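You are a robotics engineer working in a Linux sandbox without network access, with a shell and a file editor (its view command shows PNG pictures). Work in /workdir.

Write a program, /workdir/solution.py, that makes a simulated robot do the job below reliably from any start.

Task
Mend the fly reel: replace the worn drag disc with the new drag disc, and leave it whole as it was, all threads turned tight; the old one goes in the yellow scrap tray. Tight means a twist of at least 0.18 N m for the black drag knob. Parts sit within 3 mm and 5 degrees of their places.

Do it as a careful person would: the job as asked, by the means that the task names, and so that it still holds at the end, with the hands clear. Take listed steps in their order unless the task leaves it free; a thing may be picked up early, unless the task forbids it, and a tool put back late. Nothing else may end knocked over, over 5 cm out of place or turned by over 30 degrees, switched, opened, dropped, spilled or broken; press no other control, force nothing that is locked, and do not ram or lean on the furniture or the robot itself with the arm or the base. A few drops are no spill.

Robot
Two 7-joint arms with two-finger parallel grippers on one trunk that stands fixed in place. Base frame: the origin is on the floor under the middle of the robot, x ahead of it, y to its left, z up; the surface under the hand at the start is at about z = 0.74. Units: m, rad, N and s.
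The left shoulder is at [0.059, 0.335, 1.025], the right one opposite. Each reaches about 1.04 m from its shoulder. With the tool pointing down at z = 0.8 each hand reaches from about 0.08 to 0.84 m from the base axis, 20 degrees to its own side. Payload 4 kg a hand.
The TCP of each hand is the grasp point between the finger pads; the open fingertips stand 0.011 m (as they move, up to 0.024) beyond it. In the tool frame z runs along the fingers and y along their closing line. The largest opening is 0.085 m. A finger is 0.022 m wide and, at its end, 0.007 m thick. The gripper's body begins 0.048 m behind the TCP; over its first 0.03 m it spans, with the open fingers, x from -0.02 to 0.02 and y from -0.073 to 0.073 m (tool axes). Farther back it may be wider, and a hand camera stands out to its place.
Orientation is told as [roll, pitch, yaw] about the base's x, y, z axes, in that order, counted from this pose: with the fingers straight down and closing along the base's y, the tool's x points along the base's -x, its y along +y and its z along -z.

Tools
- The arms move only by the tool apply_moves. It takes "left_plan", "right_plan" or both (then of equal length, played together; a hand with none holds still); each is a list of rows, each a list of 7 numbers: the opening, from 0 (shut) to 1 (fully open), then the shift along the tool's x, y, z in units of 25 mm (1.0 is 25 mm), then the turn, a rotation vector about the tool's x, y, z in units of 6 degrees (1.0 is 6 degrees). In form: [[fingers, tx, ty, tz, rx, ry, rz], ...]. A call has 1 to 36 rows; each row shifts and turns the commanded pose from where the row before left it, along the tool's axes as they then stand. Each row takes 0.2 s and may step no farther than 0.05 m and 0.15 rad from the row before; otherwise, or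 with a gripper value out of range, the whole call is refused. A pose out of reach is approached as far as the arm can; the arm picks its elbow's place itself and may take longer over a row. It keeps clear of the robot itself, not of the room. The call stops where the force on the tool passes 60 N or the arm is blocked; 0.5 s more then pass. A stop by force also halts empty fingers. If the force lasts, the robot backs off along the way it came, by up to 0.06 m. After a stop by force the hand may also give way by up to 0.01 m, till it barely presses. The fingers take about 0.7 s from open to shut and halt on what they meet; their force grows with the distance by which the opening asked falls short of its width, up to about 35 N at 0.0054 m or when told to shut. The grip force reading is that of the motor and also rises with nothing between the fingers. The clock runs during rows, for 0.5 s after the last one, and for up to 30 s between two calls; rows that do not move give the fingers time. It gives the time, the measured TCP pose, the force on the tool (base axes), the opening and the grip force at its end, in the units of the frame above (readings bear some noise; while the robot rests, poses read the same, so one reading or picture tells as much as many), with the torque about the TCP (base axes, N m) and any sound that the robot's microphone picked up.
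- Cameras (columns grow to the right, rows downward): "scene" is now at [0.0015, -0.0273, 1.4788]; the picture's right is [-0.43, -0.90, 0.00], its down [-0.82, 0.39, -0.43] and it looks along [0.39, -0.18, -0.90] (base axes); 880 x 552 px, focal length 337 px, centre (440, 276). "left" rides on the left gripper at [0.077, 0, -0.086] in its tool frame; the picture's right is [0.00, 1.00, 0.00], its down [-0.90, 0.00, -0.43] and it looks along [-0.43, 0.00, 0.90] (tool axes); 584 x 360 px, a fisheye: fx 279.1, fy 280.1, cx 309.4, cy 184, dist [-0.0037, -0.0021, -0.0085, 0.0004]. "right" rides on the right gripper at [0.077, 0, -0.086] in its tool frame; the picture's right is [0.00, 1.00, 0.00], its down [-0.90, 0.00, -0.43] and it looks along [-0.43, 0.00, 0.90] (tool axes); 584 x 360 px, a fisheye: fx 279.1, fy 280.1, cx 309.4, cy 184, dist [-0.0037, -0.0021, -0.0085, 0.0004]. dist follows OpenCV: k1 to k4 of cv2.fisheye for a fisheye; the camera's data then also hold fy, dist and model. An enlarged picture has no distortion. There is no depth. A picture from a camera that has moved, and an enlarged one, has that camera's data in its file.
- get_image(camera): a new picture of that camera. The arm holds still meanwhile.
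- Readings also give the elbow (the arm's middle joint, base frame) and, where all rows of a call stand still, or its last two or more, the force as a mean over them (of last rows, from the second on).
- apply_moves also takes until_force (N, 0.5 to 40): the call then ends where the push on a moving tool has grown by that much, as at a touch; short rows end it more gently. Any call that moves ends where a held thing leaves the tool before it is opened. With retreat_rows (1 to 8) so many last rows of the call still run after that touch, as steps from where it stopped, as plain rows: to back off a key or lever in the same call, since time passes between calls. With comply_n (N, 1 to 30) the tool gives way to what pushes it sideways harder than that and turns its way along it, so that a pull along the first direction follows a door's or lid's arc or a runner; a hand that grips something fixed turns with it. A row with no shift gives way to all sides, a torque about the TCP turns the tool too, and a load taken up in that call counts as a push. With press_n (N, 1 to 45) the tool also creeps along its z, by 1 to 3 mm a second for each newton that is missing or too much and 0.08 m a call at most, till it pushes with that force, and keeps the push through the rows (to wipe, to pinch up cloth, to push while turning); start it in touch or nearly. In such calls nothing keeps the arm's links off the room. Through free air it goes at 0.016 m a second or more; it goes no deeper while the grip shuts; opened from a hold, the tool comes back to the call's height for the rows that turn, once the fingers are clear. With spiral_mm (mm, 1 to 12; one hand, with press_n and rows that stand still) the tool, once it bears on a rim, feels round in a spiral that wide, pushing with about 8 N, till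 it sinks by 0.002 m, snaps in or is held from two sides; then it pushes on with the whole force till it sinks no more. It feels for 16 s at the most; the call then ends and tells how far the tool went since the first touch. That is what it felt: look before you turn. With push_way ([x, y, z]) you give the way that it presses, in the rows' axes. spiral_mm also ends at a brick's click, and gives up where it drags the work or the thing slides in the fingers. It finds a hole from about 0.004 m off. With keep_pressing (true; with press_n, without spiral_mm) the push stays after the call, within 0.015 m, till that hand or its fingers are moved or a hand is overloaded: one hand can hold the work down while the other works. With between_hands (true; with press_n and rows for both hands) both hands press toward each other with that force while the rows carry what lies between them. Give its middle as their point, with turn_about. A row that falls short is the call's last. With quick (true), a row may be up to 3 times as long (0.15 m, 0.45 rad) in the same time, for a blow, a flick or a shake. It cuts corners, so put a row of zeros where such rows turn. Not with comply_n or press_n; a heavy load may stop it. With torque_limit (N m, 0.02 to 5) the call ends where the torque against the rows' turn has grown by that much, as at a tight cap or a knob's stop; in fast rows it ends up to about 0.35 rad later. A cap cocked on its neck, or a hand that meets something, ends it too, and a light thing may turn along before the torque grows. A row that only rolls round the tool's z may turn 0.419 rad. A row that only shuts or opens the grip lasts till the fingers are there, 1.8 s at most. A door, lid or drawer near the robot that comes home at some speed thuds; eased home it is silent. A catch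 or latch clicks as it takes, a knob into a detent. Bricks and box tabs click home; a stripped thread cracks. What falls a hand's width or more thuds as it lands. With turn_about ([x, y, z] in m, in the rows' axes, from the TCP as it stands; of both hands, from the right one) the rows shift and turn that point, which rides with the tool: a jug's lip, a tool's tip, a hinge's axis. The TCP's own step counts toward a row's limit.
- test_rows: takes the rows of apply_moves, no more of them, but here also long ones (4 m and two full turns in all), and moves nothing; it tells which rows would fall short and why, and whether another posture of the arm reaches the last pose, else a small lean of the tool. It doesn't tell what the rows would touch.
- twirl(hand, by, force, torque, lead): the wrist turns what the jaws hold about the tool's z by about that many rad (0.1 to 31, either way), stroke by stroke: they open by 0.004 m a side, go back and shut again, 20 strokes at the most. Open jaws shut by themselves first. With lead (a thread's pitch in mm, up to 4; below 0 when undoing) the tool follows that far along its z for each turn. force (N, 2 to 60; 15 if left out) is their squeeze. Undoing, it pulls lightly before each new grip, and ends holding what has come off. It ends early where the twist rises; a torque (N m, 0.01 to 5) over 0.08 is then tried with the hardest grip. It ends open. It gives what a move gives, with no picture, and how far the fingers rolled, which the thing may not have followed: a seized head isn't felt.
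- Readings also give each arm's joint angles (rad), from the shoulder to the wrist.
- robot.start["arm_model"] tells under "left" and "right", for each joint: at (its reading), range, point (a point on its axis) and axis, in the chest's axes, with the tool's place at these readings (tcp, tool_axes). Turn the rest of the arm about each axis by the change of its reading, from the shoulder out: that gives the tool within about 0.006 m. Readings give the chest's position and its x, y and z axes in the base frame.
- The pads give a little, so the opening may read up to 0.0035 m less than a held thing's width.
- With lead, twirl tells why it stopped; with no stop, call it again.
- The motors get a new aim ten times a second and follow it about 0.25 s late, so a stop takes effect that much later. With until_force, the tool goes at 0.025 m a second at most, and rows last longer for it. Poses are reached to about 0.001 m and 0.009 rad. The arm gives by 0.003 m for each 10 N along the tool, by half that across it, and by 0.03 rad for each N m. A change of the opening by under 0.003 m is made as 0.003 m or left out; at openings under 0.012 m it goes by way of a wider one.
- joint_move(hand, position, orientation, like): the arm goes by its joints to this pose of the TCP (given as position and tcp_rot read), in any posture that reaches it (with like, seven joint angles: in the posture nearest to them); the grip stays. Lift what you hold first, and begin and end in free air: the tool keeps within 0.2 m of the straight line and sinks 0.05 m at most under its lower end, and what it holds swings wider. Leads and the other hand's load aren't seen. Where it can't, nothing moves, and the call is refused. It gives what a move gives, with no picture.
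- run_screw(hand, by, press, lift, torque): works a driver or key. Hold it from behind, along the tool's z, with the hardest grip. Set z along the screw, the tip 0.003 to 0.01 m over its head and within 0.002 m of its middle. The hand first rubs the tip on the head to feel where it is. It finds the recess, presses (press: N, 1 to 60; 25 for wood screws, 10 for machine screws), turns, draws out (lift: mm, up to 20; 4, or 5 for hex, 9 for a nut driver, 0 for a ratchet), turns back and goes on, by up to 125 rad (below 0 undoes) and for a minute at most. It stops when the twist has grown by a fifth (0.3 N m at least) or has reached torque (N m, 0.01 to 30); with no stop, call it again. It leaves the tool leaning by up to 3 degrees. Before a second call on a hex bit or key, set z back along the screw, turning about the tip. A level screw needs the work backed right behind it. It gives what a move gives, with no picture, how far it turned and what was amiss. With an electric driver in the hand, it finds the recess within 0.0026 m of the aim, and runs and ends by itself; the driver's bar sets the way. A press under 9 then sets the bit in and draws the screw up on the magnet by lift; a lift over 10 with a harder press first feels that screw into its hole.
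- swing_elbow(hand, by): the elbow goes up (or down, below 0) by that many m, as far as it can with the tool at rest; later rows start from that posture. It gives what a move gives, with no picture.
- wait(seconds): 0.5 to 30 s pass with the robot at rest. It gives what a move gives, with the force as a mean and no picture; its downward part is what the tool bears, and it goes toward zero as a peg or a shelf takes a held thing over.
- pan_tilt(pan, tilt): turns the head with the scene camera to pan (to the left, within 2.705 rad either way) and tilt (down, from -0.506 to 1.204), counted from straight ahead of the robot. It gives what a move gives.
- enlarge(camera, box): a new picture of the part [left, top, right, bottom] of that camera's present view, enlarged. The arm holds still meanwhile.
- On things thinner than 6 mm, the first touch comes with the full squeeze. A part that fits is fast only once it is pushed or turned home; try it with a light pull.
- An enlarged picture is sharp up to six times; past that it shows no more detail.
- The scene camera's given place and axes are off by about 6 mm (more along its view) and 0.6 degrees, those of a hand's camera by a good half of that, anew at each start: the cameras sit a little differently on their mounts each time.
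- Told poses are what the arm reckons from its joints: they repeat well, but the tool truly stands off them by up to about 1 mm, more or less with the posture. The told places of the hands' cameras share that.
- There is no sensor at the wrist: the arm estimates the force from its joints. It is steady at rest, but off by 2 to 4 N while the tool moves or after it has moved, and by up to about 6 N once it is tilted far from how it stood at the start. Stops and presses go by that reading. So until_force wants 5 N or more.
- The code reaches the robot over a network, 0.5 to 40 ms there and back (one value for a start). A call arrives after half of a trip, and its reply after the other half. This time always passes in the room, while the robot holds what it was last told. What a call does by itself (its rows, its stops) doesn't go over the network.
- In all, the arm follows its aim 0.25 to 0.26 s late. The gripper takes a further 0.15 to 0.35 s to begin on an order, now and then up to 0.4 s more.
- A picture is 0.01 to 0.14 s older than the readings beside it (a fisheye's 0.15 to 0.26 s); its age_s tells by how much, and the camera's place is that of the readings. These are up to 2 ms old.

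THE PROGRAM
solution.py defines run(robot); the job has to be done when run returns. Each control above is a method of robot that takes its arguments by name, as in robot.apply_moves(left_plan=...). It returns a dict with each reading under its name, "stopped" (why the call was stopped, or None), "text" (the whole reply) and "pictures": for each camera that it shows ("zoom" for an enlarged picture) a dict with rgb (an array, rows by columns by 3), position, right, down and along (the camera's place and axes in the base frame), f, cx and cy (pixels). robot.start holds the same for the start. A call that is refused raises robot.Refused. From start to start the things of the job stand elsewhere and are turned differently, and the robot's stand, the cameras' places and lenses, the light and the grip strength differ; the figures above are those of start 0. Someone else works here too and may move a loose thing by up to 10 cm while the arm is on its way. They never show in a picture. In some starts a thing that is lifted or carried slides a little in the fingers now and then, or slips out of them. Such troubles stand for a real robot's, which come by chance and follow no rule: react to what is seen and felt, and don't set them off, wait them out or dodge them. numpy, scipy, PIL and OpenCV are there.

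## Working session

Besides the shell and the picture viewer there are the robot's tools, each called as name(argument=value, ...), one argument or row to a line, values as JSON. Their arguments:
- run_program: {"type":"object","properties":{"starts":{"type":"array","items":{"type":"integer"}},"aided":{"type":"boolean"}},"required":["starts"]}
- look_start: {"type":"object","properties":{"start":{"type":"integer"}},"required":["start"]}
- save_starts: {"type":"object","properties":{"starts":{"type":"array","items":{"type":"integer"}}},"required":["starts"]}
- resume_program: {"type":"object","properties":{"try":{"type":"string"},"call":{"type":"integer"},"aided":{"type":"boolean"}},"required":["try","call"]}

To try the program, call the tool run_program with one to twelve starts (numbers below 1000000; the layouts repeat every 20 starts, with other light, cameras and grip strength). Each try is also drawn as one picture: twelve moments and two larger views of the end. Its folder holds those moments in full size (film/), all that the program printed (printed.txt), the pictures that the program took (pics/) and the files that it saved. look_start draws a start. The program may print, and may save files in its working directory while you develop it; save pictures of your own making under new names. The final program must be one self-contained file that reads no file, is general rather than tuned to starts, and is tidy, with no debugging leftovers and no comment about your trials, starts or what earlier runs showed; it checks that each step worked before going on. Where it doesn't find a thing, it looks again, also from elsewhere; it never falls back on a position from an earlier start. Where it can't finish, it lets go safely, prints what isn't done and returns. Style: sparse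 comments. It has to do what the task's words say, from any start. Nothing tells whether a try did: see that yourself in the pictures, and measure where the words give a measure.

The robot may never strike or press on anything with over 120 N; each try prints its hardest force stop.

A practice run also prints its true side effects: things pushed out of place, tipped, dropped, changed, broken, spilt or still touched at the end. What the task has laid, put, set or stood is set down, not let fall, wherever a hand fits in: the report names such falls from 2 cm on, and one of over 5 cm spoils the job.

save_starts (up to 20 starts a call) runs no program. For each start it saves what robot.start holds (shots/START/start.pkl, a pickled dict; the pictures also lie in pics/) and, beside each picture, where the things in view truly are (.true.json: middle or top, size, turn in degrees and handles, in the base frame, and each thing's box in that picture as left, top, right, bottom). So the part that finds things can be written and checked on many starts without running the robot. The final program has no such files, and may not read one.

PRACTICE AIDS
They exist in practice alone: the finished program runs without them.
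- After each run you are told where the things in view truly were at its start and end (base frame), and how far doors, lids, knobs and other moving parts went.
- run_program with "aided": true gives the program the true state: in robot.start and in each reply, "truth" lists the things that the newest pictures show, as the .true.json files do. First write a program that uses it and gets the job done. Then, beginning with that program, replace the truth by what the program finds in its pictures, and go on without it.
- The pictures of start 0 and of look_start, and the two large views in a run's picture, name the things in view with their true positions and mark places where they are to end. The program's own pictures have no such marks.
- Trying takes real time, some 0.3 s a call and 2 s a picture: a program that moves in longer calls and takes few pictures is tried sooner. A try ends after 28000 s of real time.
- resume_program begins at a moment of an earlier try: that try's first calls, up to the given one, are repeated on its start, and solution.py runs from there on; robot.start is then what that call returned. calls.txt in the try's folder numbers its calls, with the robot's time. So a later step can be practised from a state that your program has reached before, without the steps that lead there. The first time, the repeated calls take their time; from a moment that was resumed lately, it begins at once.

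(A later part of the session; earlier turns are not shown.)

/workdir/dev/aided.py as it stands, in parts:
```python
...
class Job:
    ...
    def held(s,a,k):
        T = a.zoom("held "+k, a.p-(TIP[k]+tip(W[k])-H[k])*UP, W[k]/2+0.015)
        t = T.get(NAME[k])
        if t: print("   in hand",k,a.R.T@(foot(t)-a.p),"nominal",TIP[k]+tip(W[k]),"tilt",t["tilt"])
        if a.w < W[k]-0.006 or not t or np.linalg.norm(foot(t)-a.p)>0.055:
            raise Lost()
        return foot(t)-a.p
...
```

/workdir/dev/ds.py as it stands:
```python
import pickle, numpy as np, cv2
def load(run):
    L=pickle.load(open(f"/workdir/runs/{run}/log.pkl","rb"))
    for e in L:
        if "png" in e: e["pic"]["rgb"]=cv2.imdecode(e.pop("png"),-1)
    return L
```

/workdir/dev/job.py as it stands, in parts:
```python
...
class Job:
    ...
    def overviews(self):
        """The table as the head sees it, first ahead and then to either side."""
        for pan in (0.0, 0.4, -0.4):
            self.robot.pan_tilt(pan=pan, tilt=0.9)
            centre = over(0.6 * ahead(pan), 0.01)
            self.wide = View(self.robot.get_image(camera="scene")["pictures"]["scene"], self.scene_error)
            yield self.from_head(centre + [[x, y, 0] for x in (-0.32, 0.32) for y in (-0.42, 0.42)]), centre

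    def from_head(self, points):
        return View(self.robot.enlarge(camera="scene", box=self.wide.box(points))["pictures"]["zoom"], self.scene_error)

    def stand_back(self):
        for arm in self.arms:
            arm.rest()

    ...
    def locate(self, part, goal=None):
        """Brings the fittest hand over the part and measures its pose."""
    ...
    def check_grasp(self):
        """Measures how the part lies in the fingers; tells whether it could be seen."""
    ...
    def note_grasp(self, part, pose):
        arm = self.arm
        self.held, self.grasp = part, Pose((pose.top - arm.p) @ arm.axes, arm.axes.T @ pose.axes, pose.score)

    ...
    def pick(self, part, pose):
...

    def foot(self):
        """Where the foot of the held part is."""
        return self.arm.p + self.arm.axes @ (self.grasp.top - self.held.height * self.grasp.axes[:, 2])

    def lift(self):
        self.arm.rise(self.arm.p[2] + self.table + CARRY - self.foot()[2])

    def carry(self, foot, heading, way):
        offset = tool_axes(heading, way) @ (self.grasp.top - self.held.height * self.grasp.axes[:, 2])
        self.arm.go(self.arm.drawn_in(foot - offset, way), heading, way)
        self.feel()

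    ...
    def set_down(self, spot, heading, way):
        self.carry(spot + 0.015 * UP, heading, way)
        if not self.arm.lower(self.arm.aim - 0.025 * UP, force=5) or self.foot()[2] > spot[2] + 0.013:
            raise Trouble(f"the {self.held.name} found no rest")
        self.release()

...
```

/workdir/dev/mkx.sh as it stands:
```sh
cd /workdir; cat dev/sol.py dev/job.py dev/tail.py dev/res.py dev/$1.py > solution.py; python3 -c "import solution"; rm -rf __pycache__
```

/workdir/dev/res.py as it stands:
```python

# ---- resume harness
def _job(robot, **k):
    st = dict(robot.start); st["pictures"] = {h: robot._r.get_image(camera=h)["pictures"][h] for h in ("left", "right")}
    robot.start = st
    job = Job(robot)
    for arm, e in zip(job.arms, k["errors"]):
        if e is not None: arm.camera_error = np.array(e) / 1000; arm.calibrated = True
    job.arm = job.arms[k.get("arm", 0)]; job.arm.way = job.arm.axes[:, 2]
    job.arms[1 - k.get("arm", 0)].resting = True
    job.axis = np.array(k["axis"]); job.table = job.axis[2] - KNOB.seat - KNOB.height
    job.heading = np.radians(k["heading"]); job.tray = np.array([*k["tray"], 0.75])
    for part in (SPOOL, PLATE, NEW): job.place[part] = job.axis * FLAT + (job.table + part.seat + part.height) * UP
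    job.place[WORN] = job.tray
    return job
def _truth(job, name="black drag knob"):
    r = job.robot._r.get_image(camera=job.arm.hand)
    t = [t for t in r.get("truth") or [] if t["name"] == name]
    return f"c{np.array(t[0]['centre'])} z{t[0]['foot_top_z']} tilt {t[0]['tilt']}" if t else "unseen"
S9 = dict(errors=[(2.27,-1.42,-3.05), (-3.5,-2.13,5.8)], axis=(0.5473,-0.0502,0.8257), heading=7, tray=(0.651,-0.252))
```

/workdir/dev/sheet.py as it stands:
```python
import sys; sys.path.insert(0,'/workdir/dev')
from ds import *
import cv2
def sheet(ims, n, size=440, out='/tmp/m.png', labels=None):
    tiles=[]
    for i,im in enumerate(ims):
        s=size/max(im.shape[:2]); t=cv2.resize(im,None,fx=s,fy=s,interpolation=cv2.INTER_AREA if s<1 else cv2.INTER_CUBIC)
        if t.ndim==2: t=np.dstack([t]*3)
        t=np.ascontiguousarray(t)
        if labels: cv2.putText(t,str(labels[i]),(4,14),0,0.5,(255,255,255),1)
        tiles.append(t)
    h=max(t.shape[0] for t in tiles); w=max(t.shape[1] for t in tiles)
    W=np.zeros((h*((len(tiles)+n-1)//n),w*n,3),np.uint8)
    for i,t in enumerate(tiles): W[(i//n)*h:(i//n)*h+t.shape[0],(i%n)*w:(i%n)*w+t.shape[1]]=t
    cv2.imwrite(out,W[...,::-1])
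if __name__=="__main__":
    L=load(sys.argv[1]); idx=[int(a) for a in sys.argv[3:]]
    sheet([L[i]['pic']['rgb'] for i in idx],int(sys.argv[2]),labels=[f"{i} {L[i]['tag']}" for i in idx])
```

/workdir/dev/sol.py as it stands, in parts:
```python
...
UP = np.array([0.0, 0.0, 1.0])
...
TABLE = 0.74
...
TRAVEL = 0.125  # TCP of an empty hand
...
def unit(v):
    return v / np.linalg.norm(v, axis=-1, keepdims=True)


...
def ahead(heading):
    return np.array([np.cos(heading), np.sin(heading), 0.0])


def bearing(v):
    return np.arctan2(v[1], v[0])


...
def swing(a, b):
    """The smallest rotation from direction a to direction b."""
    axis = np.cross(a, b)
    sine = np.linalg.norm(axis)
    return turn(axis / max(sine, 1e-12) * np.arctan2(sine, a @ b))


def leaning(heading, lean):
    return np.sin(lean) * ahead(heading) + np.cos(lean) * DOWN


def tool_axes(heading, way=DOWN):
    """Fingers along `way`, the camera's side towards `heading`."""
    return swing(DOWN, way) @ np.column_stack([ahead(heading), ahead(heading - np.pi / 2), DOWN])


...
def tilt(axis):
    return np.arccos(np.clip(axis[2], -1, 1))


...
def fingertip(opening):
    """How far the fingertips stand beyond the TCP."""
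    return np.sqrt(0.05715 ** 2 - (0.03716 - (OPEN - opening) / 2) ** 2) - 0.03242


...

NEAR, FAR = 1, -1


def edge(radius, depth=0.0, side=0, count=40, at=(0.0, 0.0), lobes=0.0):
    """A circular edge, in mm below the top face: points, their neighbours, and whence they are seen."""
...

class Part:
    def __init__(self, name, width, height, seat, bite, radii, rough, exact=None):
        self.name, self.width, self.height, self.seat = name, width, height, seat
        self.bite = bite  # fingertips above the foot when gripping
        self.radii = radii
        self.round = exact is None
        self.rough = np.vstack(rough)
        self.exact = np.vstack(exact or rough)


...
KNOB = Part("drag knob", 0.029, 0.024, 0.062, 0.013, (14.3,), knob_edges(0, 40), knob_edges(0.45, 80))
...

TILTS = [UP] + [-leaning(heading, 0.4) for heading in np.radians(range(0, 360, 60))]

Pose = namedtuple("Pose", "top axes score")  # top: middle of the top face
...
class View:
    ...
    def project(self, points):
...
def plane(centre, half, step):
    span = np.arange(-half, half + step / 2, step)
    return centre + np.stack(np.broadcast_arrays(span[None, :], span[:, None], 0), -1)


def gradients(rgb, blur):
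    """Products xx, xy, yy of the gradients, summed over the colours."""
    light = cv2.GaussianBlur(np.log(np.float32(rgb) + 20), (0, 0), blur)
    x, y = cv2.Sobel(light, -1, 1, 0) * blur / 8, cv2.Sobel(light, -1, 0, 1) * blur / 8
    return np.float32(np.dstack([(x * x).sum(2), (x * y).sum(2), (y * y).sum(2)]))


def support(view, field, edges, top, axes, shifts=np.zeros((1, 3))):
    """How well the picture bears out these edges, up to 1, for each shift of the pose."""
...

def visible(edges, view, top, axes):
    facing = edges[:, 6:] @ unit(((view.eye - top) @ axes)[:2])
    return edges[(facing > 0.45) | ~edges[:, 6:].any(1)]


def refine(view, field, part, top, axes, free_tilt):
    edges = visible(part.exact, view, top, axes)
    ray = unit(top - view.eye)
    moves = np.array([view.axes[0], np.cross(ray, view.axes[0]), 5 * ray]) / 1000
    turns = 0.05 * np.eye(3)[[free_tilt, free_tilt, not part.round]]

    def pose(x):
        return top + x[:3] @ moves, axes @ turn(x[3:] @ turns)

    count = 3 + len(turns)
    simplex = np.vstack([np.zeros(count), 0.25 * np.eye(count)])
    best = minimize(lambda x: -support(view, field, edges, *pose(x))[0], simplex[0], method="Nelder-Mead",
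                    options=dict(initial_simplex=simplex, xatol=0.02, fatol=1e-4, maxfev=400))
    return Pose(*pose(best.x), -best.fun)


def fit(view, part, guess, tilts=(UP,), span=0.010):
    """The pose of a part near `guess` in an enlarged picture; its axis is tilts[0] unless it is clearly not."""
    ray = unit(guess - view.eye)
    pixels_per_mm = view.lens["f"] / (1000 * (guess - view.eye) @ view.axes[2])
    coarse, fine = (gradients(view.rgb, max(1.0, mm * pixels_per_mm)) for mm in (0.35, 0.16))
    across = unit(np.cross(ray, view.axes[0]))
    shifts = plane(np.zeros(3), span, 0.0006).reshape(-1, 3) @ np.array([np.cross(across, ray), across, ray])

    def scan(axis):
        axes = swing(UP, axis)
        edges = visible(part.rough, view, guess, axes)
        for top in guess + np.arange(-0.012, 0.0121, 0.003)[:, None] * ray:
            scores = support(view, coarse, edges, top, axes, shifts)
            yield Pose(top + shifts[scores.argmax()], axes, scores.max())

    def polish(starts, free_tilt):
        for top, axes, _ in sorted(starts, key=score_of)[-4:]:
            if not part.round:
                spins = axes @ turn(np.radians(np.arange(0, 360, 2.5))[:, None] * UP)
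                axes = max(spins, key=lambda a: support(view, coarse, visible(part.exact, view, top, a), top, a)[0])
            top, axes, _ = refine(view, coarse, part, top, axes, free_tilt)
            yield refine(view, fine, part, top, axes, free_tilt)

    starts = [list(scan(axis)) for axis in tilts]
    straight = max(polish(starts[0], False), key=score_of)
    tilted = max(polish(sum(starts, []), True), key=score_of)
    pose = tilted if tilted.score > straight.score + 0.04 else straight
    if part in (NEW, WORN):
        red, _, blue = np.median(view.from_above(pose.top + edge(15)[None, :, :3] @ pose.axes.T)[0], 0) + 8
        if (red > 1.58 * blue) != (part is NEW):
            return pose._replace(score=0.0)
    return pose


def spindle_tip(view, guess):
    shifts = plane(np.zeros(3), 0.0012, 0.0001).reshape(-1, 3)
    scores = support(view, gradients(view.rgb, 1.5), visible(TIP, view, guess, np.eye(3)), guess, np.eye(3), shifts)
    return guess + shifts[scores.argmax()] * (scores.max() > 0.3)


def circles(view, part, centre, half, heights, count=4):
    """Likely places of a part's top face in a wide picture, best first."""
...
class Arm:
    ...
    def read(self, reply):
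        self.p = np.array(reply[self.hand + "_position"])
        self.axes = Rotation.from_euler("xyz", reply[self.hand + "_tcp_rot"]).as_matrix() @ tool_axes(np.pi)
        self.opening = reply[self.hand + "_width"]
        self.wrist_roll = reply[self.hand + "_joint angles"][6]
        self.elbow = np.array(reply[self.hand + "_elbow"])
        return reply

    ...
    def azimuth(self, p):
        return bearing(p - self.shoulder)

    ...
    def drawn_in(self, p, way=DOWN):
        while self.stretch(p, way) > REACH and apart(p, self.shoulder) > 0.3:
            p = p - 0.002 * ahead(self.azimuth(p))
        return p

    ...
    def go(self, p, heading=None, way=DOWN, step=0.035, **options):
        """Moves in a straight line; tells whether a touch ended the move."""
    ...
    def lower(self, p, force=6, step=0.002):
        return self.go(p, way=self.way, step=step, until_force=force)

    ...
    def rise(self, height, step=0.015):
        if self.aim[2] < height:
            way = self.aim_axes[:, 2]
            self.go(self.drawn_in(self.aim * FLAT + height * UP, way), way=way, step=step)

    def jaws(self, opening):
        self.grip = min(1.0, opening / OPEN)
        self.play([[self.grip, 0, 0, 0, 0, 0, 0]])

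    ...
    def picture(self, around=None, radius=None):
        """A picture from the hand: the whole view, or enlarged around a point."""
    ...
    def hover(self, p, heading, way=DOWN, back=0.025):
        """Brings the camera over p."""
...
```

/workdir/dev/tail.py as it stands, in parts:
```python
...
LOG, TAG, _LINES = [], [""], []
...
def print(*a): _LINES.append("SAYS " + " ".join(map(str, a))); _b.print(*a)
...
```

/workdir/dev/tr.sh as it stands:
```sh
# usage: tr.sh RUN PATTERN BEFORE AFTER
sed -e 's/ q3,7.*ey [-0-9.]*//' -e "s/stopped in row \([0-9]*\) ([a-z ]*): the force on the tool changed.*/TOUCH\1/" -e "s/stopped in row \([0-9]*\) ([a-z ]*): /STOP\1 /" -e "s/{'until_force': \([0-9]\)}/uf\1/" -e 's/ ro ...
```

View /tmp/m.png

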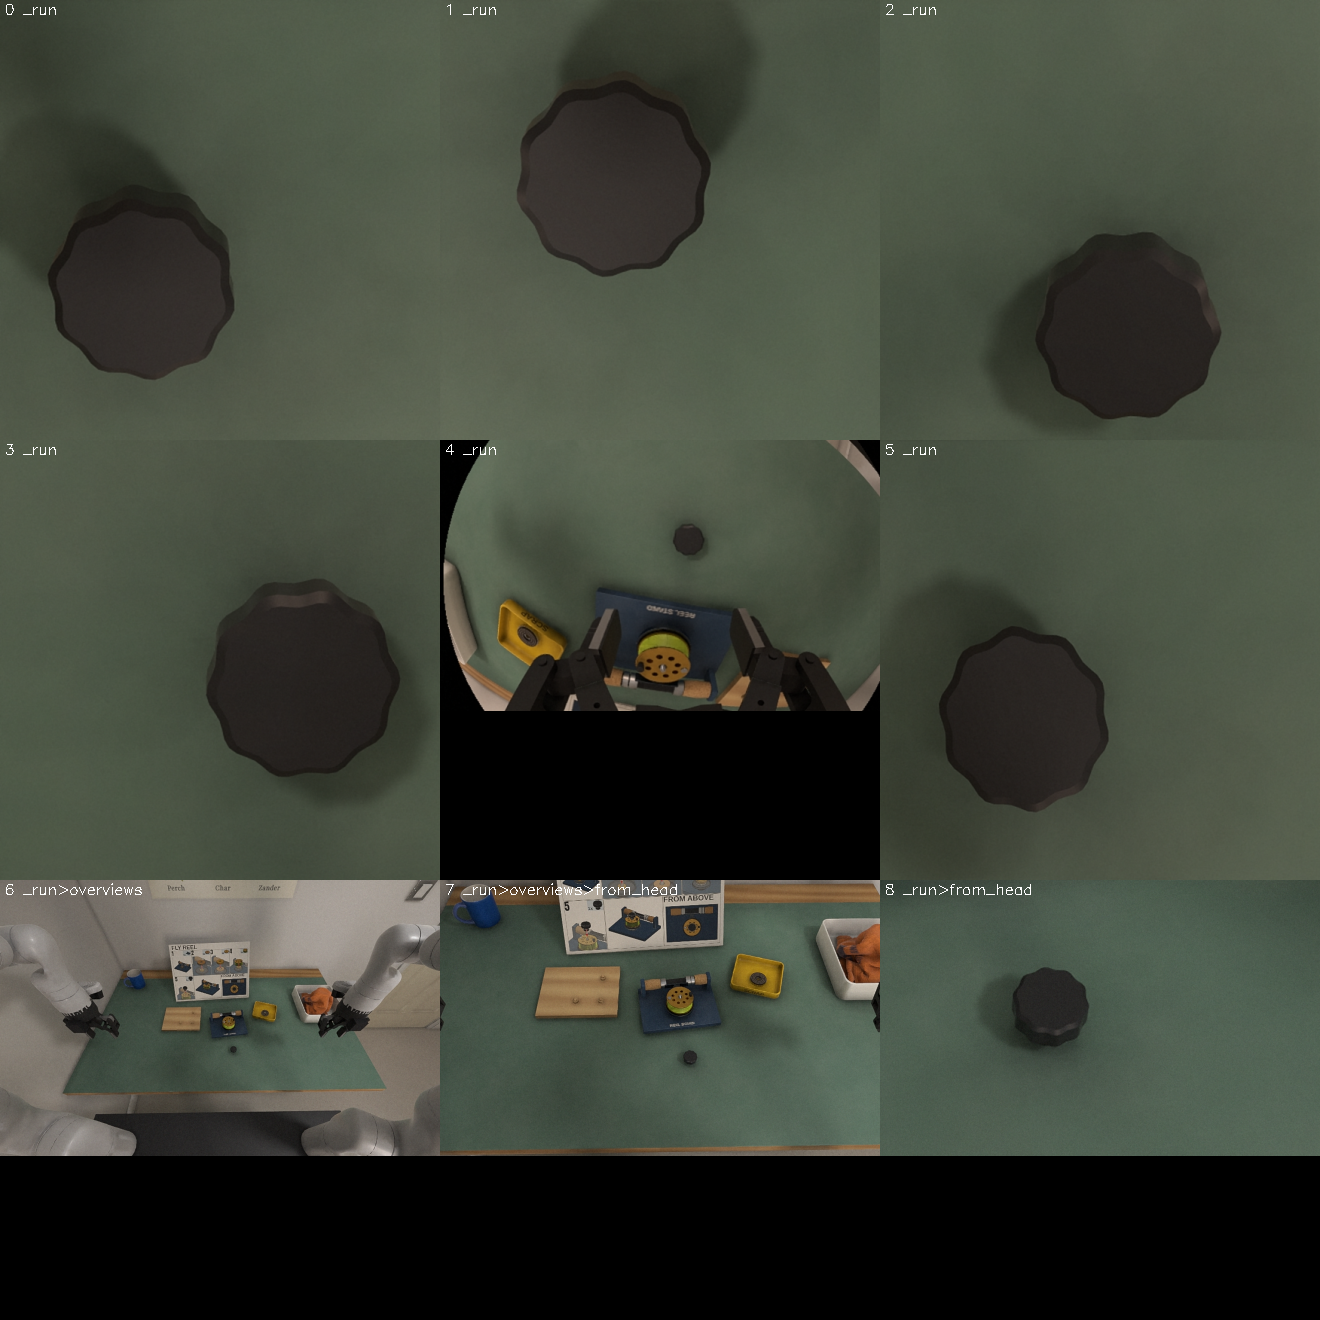

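```bash
cd /workdir && cp dev/job.py dev/job1.py && cp dev/sol.py dev/sol1.py && python3 - <<'EOF'
s=open('dev/job.py').read()
s=s.replace('''    def foot(self):
        """Where the foot of the held part is."""
        return self.arm.p + self.arm.axes @ (self.grasp.top - self.held.height * self.grasp.axes[:, 2])
''','''    def underside(self, axes):
        """From the TCP to the point under the held part's middle, level with its lowest edge."""
        part, up = self.held, axes @ self.grasp.axes[:, 2]
        half = (part.height * abs(up[2]) + part.width * np.hypot(*up[:2])) / 2
        return axes @ self.grasp.top - part.height / 2 * up - half * UP

    def foot(self):
        return self.arm.p + self.underside(self.arm.axes)
''')
s=s.replace('''        offset = tool_axes(heading, way) @ (self.grasp.top - self.held.height * self.grasp.axes[:, 2])
        self.arm.go(self.arm.drawn_in(foot - offset, way), heading, way)
''','''        self.arm.go(self.arm.drawn_in(foot - self.underside(tool_axes(heading, way)), way), heading, way)
''')
open('dev/job.py','w').write(s)
EOF
cat > dev/x1.py <<'EOF'
def _run(robot):
    job = _job(robot, **S9); arm = job.arm
    job.place[KNOB] = np.array([0.419, -0.0682, 0.7645])
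    spot = np.array([0.40, 0.0, job.table]); az = arm.azimuth(spot)
    def shots():
        arm.rise(TABLE + TRAVEL); arm.jaws(0.07)
        for h in (az, az + 1.5, az - 1.5, az + 2.8):
            arm.hover(spot + 0.012 * UP, h); arm.picture(spot + 0.012 * UP, 0.04)
        arm.picture()
        arm.hover(spot + 0.012 * UP, az, back=0.077); arm.picture(spot + 0.012 * UP, 0.04)
        t = [t for t in LOG[-1]["truth"] if t["name"] == "black drag knob"][0]; print(t)
        job.stand_back()
        view, centre = next(job.overviews())
        job.from_head(plane(spot, 0.06, 0.12).reshape(-1, 3))
        return np.array(t["centre"]), np.radians(t["tilt"])
    def regrip(c, th, l1, l2):
        a = np.cos(th) * UP - np.sin(th) * ahead(az)
        top = c + 0.012 * a; way = leaning(az, l1)
        target = top - 0.006 * a + (0.007 - fingertip(0.029)) * way + [0, 0.0015, 0]
        arm.jaws(0.045); arm.go(target - 0.06 * way, az, way); arm.lower(target, force=8, step=0.005); arm.jaws(0)
        job.note_grasp(KNOB, Pose(top, swing(UP, a), 1)); job.lift()
        job.carry(spot + 0.05 * UP, az, leaning(az, l2)); job.check_grasp()
        job.set_down(spot, az, leaning(az, l2))
    pose = job.locate(KNOB); job.pick(KNOB, pose); job.lift()
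    job.carry(spot + 0.05 * UP, az, leaning(az, 0.9)); job.set_down(spot, az, leaning(az, 0.9))
    c, th = shots()
    regrip(c, th, 0, 0.6); c, th = shots()
    regrip(c, th, -0.3, 0.9); c, th = shots()
EOF
sh dev/mkx.sh x1
```

```text
(no output)
```

resume_program(
  try="015_start9",
  call=214,
  aided=true,
)

```text
start 9: the program crashed; ended at 500 s after 11 calls; force stops 0; side effects: reel knob is still touched; picture: runs/022_start9/film.png
truly, at the start (base frame, m): fly reel frame middle [0.561, -0.05, 0.774], turned -83.0 degrees; new drag disc middle [0.576, 0.134, 0.761], turned -90.0 degrees; gold reel spool middle [0.548, -0.052, 0.794], turned -83.0 degrees; black drag knob middle [0.548, -0.052, 0.814], turned -83.0 degrees; worn tray top [0.651, -0.252, 0.744], turned -107.0 degrees; reel parts board middle [0.611, 0.189, 0.751], turned -90.0 degrees; yellow scrap tray middle [0.651, -0.252, 0.751], turned -107.0 degrees; fly reel leaflet middle [0.848, 0.036, 0.873], turned -86.0 degrees; orange club t-shirt middle [0.689, -0.536, 0.779], its own corners (two of the hem, then the upper outer ends) [[0.593, -0.551, 0.746], [0.682, -0.569, 0.746], [0.762, -0.599, 0.745], [0.653, -0.454, 0.745]], the middle of its top edge [0.788, -0.499, 0.755], 21% lying open; shirt basket middle [0.69, -0.54, 0.772], turned -90.0 degrees
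truly, at the end (base frame, m): fly reel frame middle [0.561, -0.05, 0.774], turned -83.0 degrees; brass pressure plate middle [0.548, -0.052, 0.79], turned -83.0 degrees; gold reel spool middle [0.548, -0.052, 0.794], turned -82.0 degrees; black drag knob middle [0.403, -0.009, 0.81], turned -88.0 degrees; worn drag disc middle [0.642, -0.254, 0.748], turned -83.0 degrees; worn tray top [0.651, -0.252, 0.744], turned -107.0 degrees; reel parts board middle [0.611, 0.189, 0.751], turned -90.0 degrees; yellow scrap tray middle [0.651, -0.252, 0.751], turned -107.0 degrees; orange club t-shirt middle [0.689, -0.536, 0.779], its own corners (two of the hem, then the upper outer ends) [[0.593, -0.551, 0.746], [0.682, -0.569, 0.746], [0.762, -0.599, 0.745], [0.653, -0.454, 0.745]], the middle of its top edge [0.788, -0.499, 0.755], 21% lying open; shirt basket middle [0.69, -0.54, 0.772], turned -90.0 degrees
Traceback (most recent call last):
  File "solution.py", line 919, in run
    _run(_Robot(robot))
    ~~~~^^^^^^^^^^^^^^^
  File "solution.py", line 969, in _run
    job.carry(spot + 0.05 * UP, az, leaning(az, 0.9)); job.set_down(spot, az, leaning(az, 0.9))
    ~~~~~~~~~^^^^^^^^^^^^^^^^^^^^^^^^^^^^^^^^^^^^^^^^
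  File "solution.py", line 672, in carry
    self.arm.go(self.arm.drawn_in(foot - self.underside(tool_axes(heading, way)), way), heading, way)
    ~~~~~~~~~~~^^^^^^^^^^^^^^^^^^^^^^^^^^^^^^^^^^^^^^^^^^^^^^^^^^^^^^^^^^^^^^^^^^^^^^^^^^^^^^^^^^^^^^
  File "solution.py", line 392, in go
    touched = self.play([[self.grip, *(shift @ a / count / 0.025),
  File "solution.py", line 380, in play
    raise Trouble(stop or f"the {self.hand} arm fell short")
<run_path>.Trouble: the left arm fell short
```

```bash
cd /workdir && W=200 sh dev/tr.sh 022_start9 "regrip|set_down|fit" 0 0; python3 - <<'EOF'
import sys; sys.path.insert(0,'dev')
from sheet import *
L=load('022_start9'); idx=[i for i,e in enumerate(L) if e['box'] is not None and 'overviews' not in e['tag']]
sheet([L[i]['pic']['rgb'] for i in idx],7,size=220,labels=idx)
EOF
```

```text
@0 fit drag knob n1 score 0.71 top [ 0.4189 -0.0681 0.7642] d [-0.1 0.1 -0.3] tilt 0.0 spin 39 err [-0.1 1.9 0.2] tilt 0
```

View /tmp/m.png

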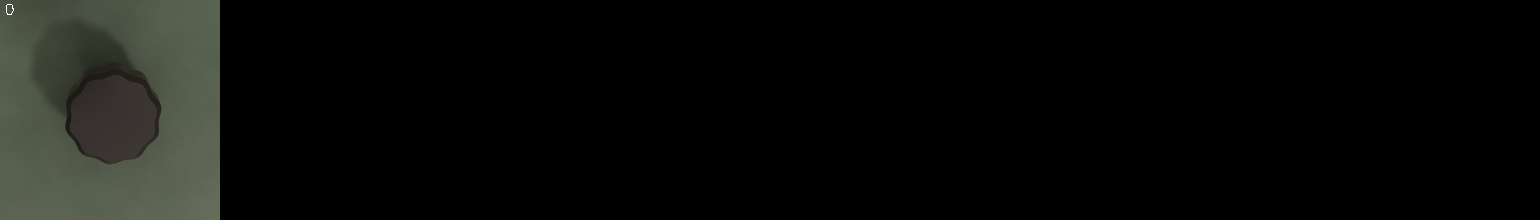

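```bash
cd /workdir && sed -i 's/spot = np.array(\[0.40, 0.0, job.table\])/spot = np.array([0.40, -0.12, job.table])/' dev/x1.py && sh dev/mkx.sh x1
```

```text
(no output)
```

resume_program(
  try="015_start9",
  call=214,
  aided=true,
)

```text
start 9: the program crashed; ended at 593 s after 69 calls; force stops 0; side effects: none; picture: runs/023_start9/film.png
truly, at the start (base frame, m): fly reel frame middle [0.561, -0.05, 0.774], turned -83.0 degrees; new drag disc middle [0.576, 0.134, 0.761], turned -90.0 degrees; gold reel spool middle [0.548, -0.052, 0.794], turned -83.0 degrees; black drag knob middle [0.548, -0.052, 0.814], turned -83.0 degrees; worn tray top [0.651, -0.252, 0.744], turned -107.0 degrees; reel parts board middle [0.611, 0.189, 0.751], turned -90.0 degrees; yellow scrap tray middle [0.651, -0.252, 0.751], turned -107.0 degrees; fly reel leaflet middle [0.848, 0.036, 0.873], turned -86.0 degrees; orange club t-shirt middle [0.689, -0.536, 0.779], its own corners (two of the hem, then the upper outer ends) [[0.593, -0.551, 0.746], [0.682, -0.569, 0.746], [0.762, -0.599, 0.745], [0.653, -0.454, 0.745]], the middle of its top edge [0.788, -0.499, 0.755], 21% lying open; shirt basket middle [0.69, -0.54, 0.772], turned -90.0 degrees
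truly, at the end (base frame, m): 
{'name': 'black drag knob', 'centre': [0.395, -0.113, 0.754], 'size': [0.029, 0.029, 0.024], 'yaw': -145.0, 'tilt': 90, 'foot_top_z': [0.734, 0.775]}
Traceback (most recent call last):
  File "solution.py", line 919, in run
    _run(_Robot(robot))
    ~~~~^^^^^^^^^^^^^^^
  File "solution.py", line 971, in _run
    regrip(c, th, 0, 0.6); c, th = shots()
                                   ~~~~~^^
  File "solution.py", line 955, in shots
    t = [t for t in LOG[-1]["truth"] if t["name"] == "black drag knob"][0]; print(t)
        ~~~~~~~~~~~~~~~~~~~~~~~~~~~~~~~~~~~~~~~~~~~~~~~~~~~~~~~~~~~~~~~^^^
IndexError: list index out of range
```

```bash
cd /workdir && W=200 sh dev/tr.sh 023_start9 "regrip|set_down|fit" 0 0; python3 - <<'EOF'
import sys; sys.path.insert(0,'dev')
from sheet import *
L=load('023_start9'); idx=[i for i,e in enumerate(L) if e['box'] is not None and 'overviews' not in e['tag']]
sheet([L[i]['pic']['rgb'] for i in idx],7,size=220,labels=idx)
EOF
```

```text
@0 fit drag knob n1 score 0.71 top [ 0.4189 -0.0681 0.7642] d [-0.1 0.1 -0.3] tilt 0.0 spin 39 err [-0.1 1.9 0.2] tilt 0
--
500.9 _run>set_down>carry l p[ 0.3884 -0.1047 0.789 ] w0.0292 F[0.7, 1.0, 1.4] 
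504.0 _run>set_down>lower l uf5 p[ 0.3883 -0.1047 0.7693] w0.0292 F[1.0, 3.9, 2.0] TOUCH13
505.1 _run>set_down>release>jaws l p[ 0.3883 -0.1046 0.7692] w0.0407 F[1.1, 3.6, 1.7] 
506.1 _run>set_down>release l p[ 0.3736 -0.0854 0.7877] w0.0407 F[3.1, 1.1, 0.5] 
--
@7@8@9543.7 _run>regrip>jaws l p[0.3499 0.3797 1.0013] w0.0446 F[1.0, 1.4, -0.4] 
547.4 _run>regrip l p[ 0.3913 -0.1074 0.8304] w0.0446 F[1.4, 2.3, 0.7] 
550.3 _run>regrip>lower l uf8 p[ 0.3916 -0.1069 0.7696] w0.0446 F[1.5, 1.2, 0.6] 
551.5 _run>regrip>jaws l p[ 0.3919 -0.1067 0.7708] w0.0288 F[1.9, 0.8, 0.9] 
553.2 _run>regrip>lift>rise l p[ 0.3921 -0.1069 0.8513] w0.0288 F[0.5, 2.5, -1.4] 
555.0 _run>regrip>carry l p[ 0.3923 -0.1065 0.8177] w0.0288 F[1.3, 2.2, 0.5] 
@10 fit drag knob n5 score 0.34 top [ 0.3939 -0.1099 0.8034] d [-0.5 1.6 2.4] tilt 124.5 spin -135 err [-6.1 9.1 -4.6] tilt 124
557.5 _run>regrip>set_down>carry l p[ 0.3917 -0.1077 0.7831] w0.0288 F[1.6, 2.8, 0.5] 
560.1 _run>regrip>set_down>lower l uf5 p[ 0.3923 -0.1073 0.7686] w0.0288 F[1.2, 1.6, 1.3] TOUCH11
561.2 _run>regrip>set_down>release>jaws l p[ 0.3922 -0.1073 0.7685] w0.0418 F[1.3, 1.6, 1.4] 
562.4 _run>regrip>set_down>release l p[ 0.3819 -0.0938 0.7932] w0.0418 F[2.2, 1.6, -0.4] 
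```

View /tmp/m.png

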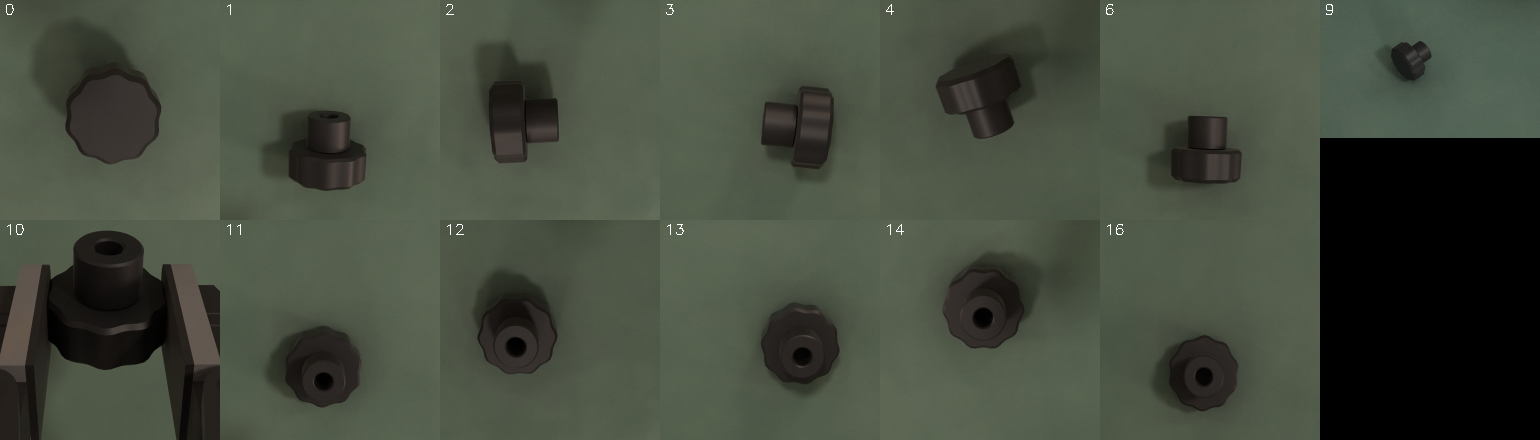

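```bash
cd /workdir && cat > dev/t13.py <<'EOF'
import sys; sys.path.insert(0,'dev')
from ds import *; from ov import *
np.set_printoptions(precision=3, suppress=True, linewidth=200)
L=load('023_start9'); err=np.array([2.27,-1.42,-3.05])/1e3
def V(e): return View(e['pic'], e['R']@err if 'R' in e else 0.0)
lv=0.74+0.024+np.arange(0.004,0.072,0.011)
for i in (5,8,15):
    v=V(L[i]); print(i, np.array(circles(v,KNOB,np.array([0.4,-0.12,0]) if i!=8 else np.array([0.6,0,0]),0.2 if i!=8 else 0.42,lv,8)).tolist().__repr__()[:0], np.array(circles(v,KNOB,np.array([0.4,-0.12,0]) if i!=8 else np.array([0.6,0,0]),0.2 if i!=8 else 0.42,lv,8)).round(3).tolist())
for i in (1,2,3,4,6,11,12,13,14,16):
    v=V(L[i]); p=fit(v,KNOB,np.array([0.392,-0.108,0.764]),TILTS); 
    sh=plane(np.zeros(3),0.002,0.0002).reshape(-1,3)
    print(i,p.top,round(float(p.score),2),np.degrees(tilt(p.axes[:,2])).round(), [support(v,gradients(v.rgb,2),edge(r,-12),p.top,p.axes,sh).max().round(2) for r in (2.6,3,3.3)])
L9=load('015_start9')
for i in (53,54,55): print(i,L9[i]['tag'],L9[i]['box'])
v=V(L9[55]); print(np.array(circles(v,KNOB,np.array([0.548,-0.05,0]),0.2,lv,8)).round(3).tolist())
EOF
python3 dev/t13.py; python3 dev/sheet.py 015_start9 3 53 54 55
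```

```text
5  [[0.537, -0.009, 0.834], [0.392, -0.102, 0.79], [0.566, -0.096, 0.823], [0.528, -0.041, 0.823], [0.531, -0.291, 0.812], [0.536, -0.055, 0.823], [0.245, -0.06, 0.768], [0.245, -0.086, 0.768]]
8  [[0.831, 0.206, 0.768], [0.908, 0.18, 0.779], [0.809, -0.04, 0.834], [0.58, -0.09, 0.834], [0.88, -0.136, 0.779], [0.585, -0.222, 0.823], [0.373, -0.093, 0.801], [0.635, -0.239, 0.779]]
15  [[0.392, -0.104, 0.768], [0.55, -0.003, 0.823], [0.566, -0.096, 0.823], [0.245, -0.059, 0.768], [0.528, -0.041, 0.823], [0.53, -0.289, 0.812], [0.535, -0.055, 0.823], [0.245, -0.086, 0.768]]
1 [ 0.398 -0.113  0.77 ] 0.19 0.0 [np.float32(0.16), np.float32(0.18), np.float32(0.19)]
2 [ 0.397 -0.108  0.751] 0.16 0.0 [np.float32(0.19), np.float32(0.16), np.float32(0.19)]
3 [ 0.393 -0.112  0.763] 0.21 0.0 [np.float32(0.18), np.float32(0.16), np.float32(0.16)]
4 [ 0.393 -0.107  0.775] 0.15 0.0 [np.float32(0.17), np.float32(0.15), np.float32(0.09)]
6 [ 0.396 -0.11   0.757] 0.18 0.0 [np.float32(0.15), np.float32(0.16), np.float32(0.16)]
11 [ 0.395 -0.109  0.754] 0.44 0.0 [np.float32(0.58), np.float32(0.75), np.float32(0.83)]
12 [ 0.395 -0.108  0.756] 0.53 0.0 [np.float32(0.6), np.float32(0.78), np.float32(0.85)]
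13 [ 0.393 -0.11   0.756] 0.49 0.0 [np.float32(0.57), np.float32(0.76), np.float32(0.82)]
14 [ 0.393 -0.105  0.765] 0.42 0.0 [np.float32(0.66), np.float32(0.8), np.float32(0.83)]
16 [ 0.395 -0.109  0.763] 0.44 0.0 [np.float32(0.67), np.float32(0.82), np.float32(0.83)]
53 tighten>locate [257, 98, 363, 199]
54 tighten>locate [266, 108, 353, 191]
55 tighten>locate>search_nearby None
[[0.63, -0.179, 0.834], [0.613, -0.096, 0.812], [0.566, -0.046, 0.834], [0.596, 0.025, 0.779], [0.61, -0.081, 0.768], [0.598, 0.012, 0.768], [0.516, -0.054, 0.768], [0.397, -0.199, 0.801]]
```

View /tmp/m.png

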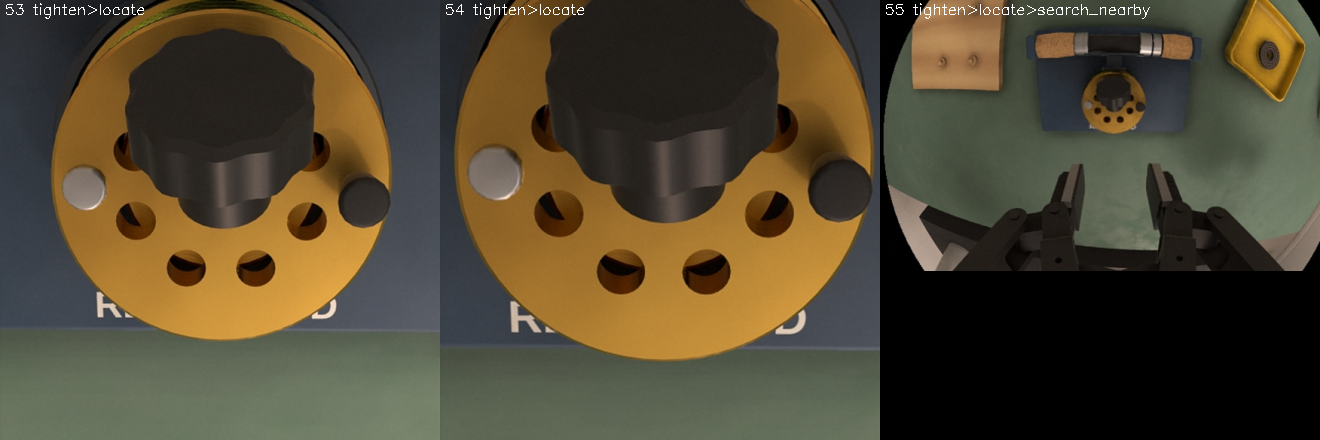

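```bash
cd /workdir && python3 - <<'EOF'
s=open('dev/sol.py').read()
s=s.replace('''class Part:
    def __init__(self, name, width, height, seat, bite, radii, rough, exact=None):
        self.name, self.width, self.height, self.seat = name, width, height, seat
        self.bite = bite  # fingertips above the foot when gripping
        self.radii = radii
        self.round = exact is None
        self.rough = np.vstack(rough)
        self.exact = np.vstack(exact or rough)
''','''def visible(edges, view, top, axes):
    facing = edges[:, 6:] @ unit(((view.eye - top) @ axes)[:2])
    return edges[(facing > 0.45) | ~edges[:, 6:].any(1)]


class Part:
    coarseness = 1.0

    def __init__(self, name, width, height, seat, bite, radii, rough, exact=None):
        self.name, self.width, self.height, self.seat = name, width, height, seat
        self.bite = bite  # fingertips above the foot when gripping
        self.radii = radii
        self.round = exact is None
        self.rough = np.vstack(rough)
        self.exact = np.vstack(exact or rough)

    def edges(self, view, top, axes, rough=False):
        return visible(self.rough if rough else self.exact, view, top, axes)


class FallenKnob:
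    """The knob in any attitude, known by its outline and its bore."""
    name, height, coarseness, round = "fallen knob", 0.024, 2.5, True
    solids = [np.vstack([edge(13.07), edge(14.5, 1.65), edge(14.5, 11.2), edge(13.07, 12.8)])[:, :3],
              np.vstack([edge(7.5, 12.8, count=24), edge(7.5, 24, count=24)])[:, :3]]

    def edges(self, view, top, axes, rough=False):
        pixels = [view.project(top + solid @ axes.T) for solid in self.solids]
        found = [edge(BORE, 24, count=16)[:, :6]] if unit(view.eye - top) @ axes[:, 2] < -0.5 else []
        for solid, own, other in zip(self.solids, pixels, pixels[::-1]):
            hull, cover = solid[cv2.convexHull(own, returnPoints=False)[:, 0]], cv2.convexHull(other)
            points = np.vstack([np.linspace(a, b, int(np.linalg.norm(b - a) / 0.003) + 1, endpoint=False)
                                for a, b in zip(hull, np.roll(hull, -1, 0))])
            bare = [cv2.pointPolygonTest(cover, pixel.tolist(), False) < 0
                    for pixel in view.project(top + points @ axes.T)]
            found.append(np.hstack([points, np.roll(points, -1, 0)])[bare])
        return np.vstack(found)
''')
s=s.replace('''def visible(edges, view, top, axes):
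    facing = edges[:, 6:] @ unit(((view.eye - top) @ axes)[:2])
    return edges[(facing > 0.45) | ~edges[:, 6:].any(1)]


def refine(view, field, part, top, axes, free_tilt):
    edges = visible(part.exact, view, top, axes)''','''def refine(view, field, part, top, axes, free_tilt):
    edges = part.edges(view, top, axes)''')
s=s.replace("NEAR, FAR = 1, -1\n","NEAR, FAR = 1, -1\nBORE = 3.3\n")
s=s.replace('''TILTS = [UP] + [-leaning(heading, 0.4) for heading in np.radians(range(0, 360, 60))]
''','''FALLEN = FallenKnob()

TILTS = [UP] + [-leaning(heading, 0.4) for heading in np.radians(range(0, 360, 60))]
RESTS = [-leaning(0.0, 3.14)] + [-leaning(*np.radians([h, lean])) for h in range(0, 360, 15) for lean in (61, 90)]
''')
s=s.replace('''    coarse, fine = (gradients(view.rgb, max(1.0, mm * pixels_per_mm)) for mm in (0.35, 0.16))''','''    coarse, fine = (gradients(view.rgb, max(1.0, mm * pixels_per_mm)) for mm in (0.35 * part.coarseness, 0.16))''')
s=s.replace('''    shifts = plane(np.zeros(3), span, 0.0006).reshape(-1, 3) @ np.array([np.cross(across, ray), across, ray])
''','''    shifts = plane(np.zeros(3), span, 0.0006 * part.coarseness).reshape(-1, 3) @ [np.cross(across, ray), across, ray]
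    depths = part.coarseness * np.arange(-0.012, 0.0121, 0.003)[:, None] * ray
''')
s=s.replace('''        edges = visible(part.rough, view, guess, axes)
        for top in guess + np.arange(-0.012, 0.0121, 0.003)[:, None] * ray:
''','''        edges = part.edges(view, guess, axes, rough=True)
        for top in guess + part.height / 2 * (axis - tilts[0] * (part is not FALLEN) - UP * (part is FALLEN)) + depths:
''')
s=s.replace("support(view, coarse, visible(part.exact, view, top, a), top, a)[0])","support(view, coarse, part.edges(view, top, a), top, a)[0])")
s=s.replace('''            return pose._replace(score=0.0)
    return pose
''','''            return pose._replace(score=0.0)
    if part is KNOB and support(view, fine, edge(BORE, -12), pose.top, pose.axes, nudges(0.002)).max() > 0.5:
        return pose._replace(score=0.0)
    return pose
''')
s=s.replace('''def gradients(rgb, blur):''','''def nudges(half):
    return plane(np.zeros(3), half, 0.0001).reshape(-1, 3)


def gradients(rgb, blur):''')
s=s.replace("    shifts = plane(np.zeros(3), 0.0012, 0.0001).reshape(-1, 3)\n","    shifts = nudges(0.0012)\n")
open('dev/sol.py','w').write(s)
EOF
cat > dev/t13.py <<'EOF'
import sys,time,glob; sys.path.insert(0,'dev')
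from ds import *; from ov import *; from sheet import sheet
np.set_printoptions(precision=4, suppress=True, linewidth=200)
L=load('023_start9'); err=np.array([2.27,-1.42,-3.05])/1e3
def V(e): return View(e['pic'], e['R']@err if 'R' in e else 0.0)
ims=[]
def go(e,g,name):
    v=V(e); t=time.time(); p=fit(v,FALLEN,np.array(g),RESTS,0.016); a=p.axes[:,2]; t=time.time()-t
    k=fit(v,KNOB,np.array(g),TILTS)
    print(name,'mid',p.top-0.012*a,'score %.2f tilt %.0f head %.0f  t %.1f  knob %.2f'%(p.score,np.degrees(tilt(a)),np.degrees(bearing(a)),t,k.score))
    im=v.rgb.copy()
    for q in v.project(p.top+FALLEN.edges(v,p.top,p.axes)[:,:3]@p.axes.T): cv2.circle(im,(int(q[0]),int(q[1])),3,(255,0,0),-1)
    ims.append(im)
for i in (1,2,3,4,6,9,11,12,13,14,16): go(L[i],[0.392,-0.108,0.775],i)
L9=load('015_start9')
for i in (53,54): go(L9[i],[0.566,-0.046,0.834],i)
for i in range(56,66):
    e=L9[i]
    if e.get('fits'): go(e,e['fits'][0]['guess'],('false',i))
sheet(ims,8,size=200)
EOF
python3 dev/t13.py
```

```text
1 mid [ 0.3956 -0.1124  0.7564] score 0.61 tilt 88 head 125  t 1.1  knob 0.20
2 mid [ 0.395  -0.1107  0.7574] score 0.64 tilt 87 head 124  t 1.0  knob 0.15
3 mid [ 0.3941 -0.1127  0.757 ] score 0.54 tilt 90 head 125  t 1.0  knob 0.23
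4 mid [ 0.3943 -0.111   0.7571] score 0.52 tilt 91 head 125  t 1.1  knob 0.15
6 mid [ 0.395  -0.1115  0.7559] score 0.65 tilt 88 head 125  t 1.1  knob 0.19
9 mid [ 0.3979 -0.1056  0.7613] score 0.61 tilt 93 head 125  t 1.0  knob 0.19
11 mid [ 0.3952 -0.1099  0.7545] score 0.55 tilt 180 head 180  t 1.0  knob 0.00
12 mid [ 0.3947 -0.1082  0.7525] score 0.56 tilt 178 head 55  t 1.0  knob 0.00
13 mid [ 0.3927 -0.1104  0.7568] score 0.55 tilt 180 head 180  t 0.9  knob 0.00
14 mid [ 0.3937 -0.1086  0.7513] score 0.52 tilt 180 head 180  t 1.2  knob 0.00
16 mid [ 0.3947 -0.1092  0.7526] score 0.52 tilt 180 head 180  t 1.1  knob 0.00
53 mid [ 0.5593 -0.0488  0.8163] score 0.58 tilt 61 head 10  t 1.3  knob 0.25
54 mid [ 0.559  -0.0488  0.8153] score 0.44 tilt 62 head 11  t 1.2  knob 0.21
('false', 56) mid [ 0.6344 -0.2     0.8073] score 0.48 tilt 50 head 118  t 1.3  knob 0.39
('false', 57) mid [ 0.615  -0.1058  0.7876] score 0.37 tilt 53 head 99  t 1.2  knob 0.24
('false', 58) mid [ 0.5595 -0.0486  0.8163] score 0.55 tilt 65 head 9  t 1.2  knob 0.25
('false', 59) mid [0.5943 0.0381 0.744 ] score 0.37 tilt 53 head -83  t 0.9  knob 0.17
('false', 61) mid [ 0.6331 -0.1993  0.8221] score 0.50 tilt 71 head 103  t 1.0  knob 0.44
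('false', 62) mid [ 0.6506 -0.2144  0.8396] score 0.29 tilt 60 head 61  t 0.9  knob 0.09
('false', 63) mid [ 0.6487 -0.2129  0.8298] score 0.27 tilt 59 head 65  t 1.1  knob 0.08
('false', 65) mid [ 0.6595 -0.2439  0.8301] score 0.56 tilt 180 head 180  t 0.9  knob 0.00
```

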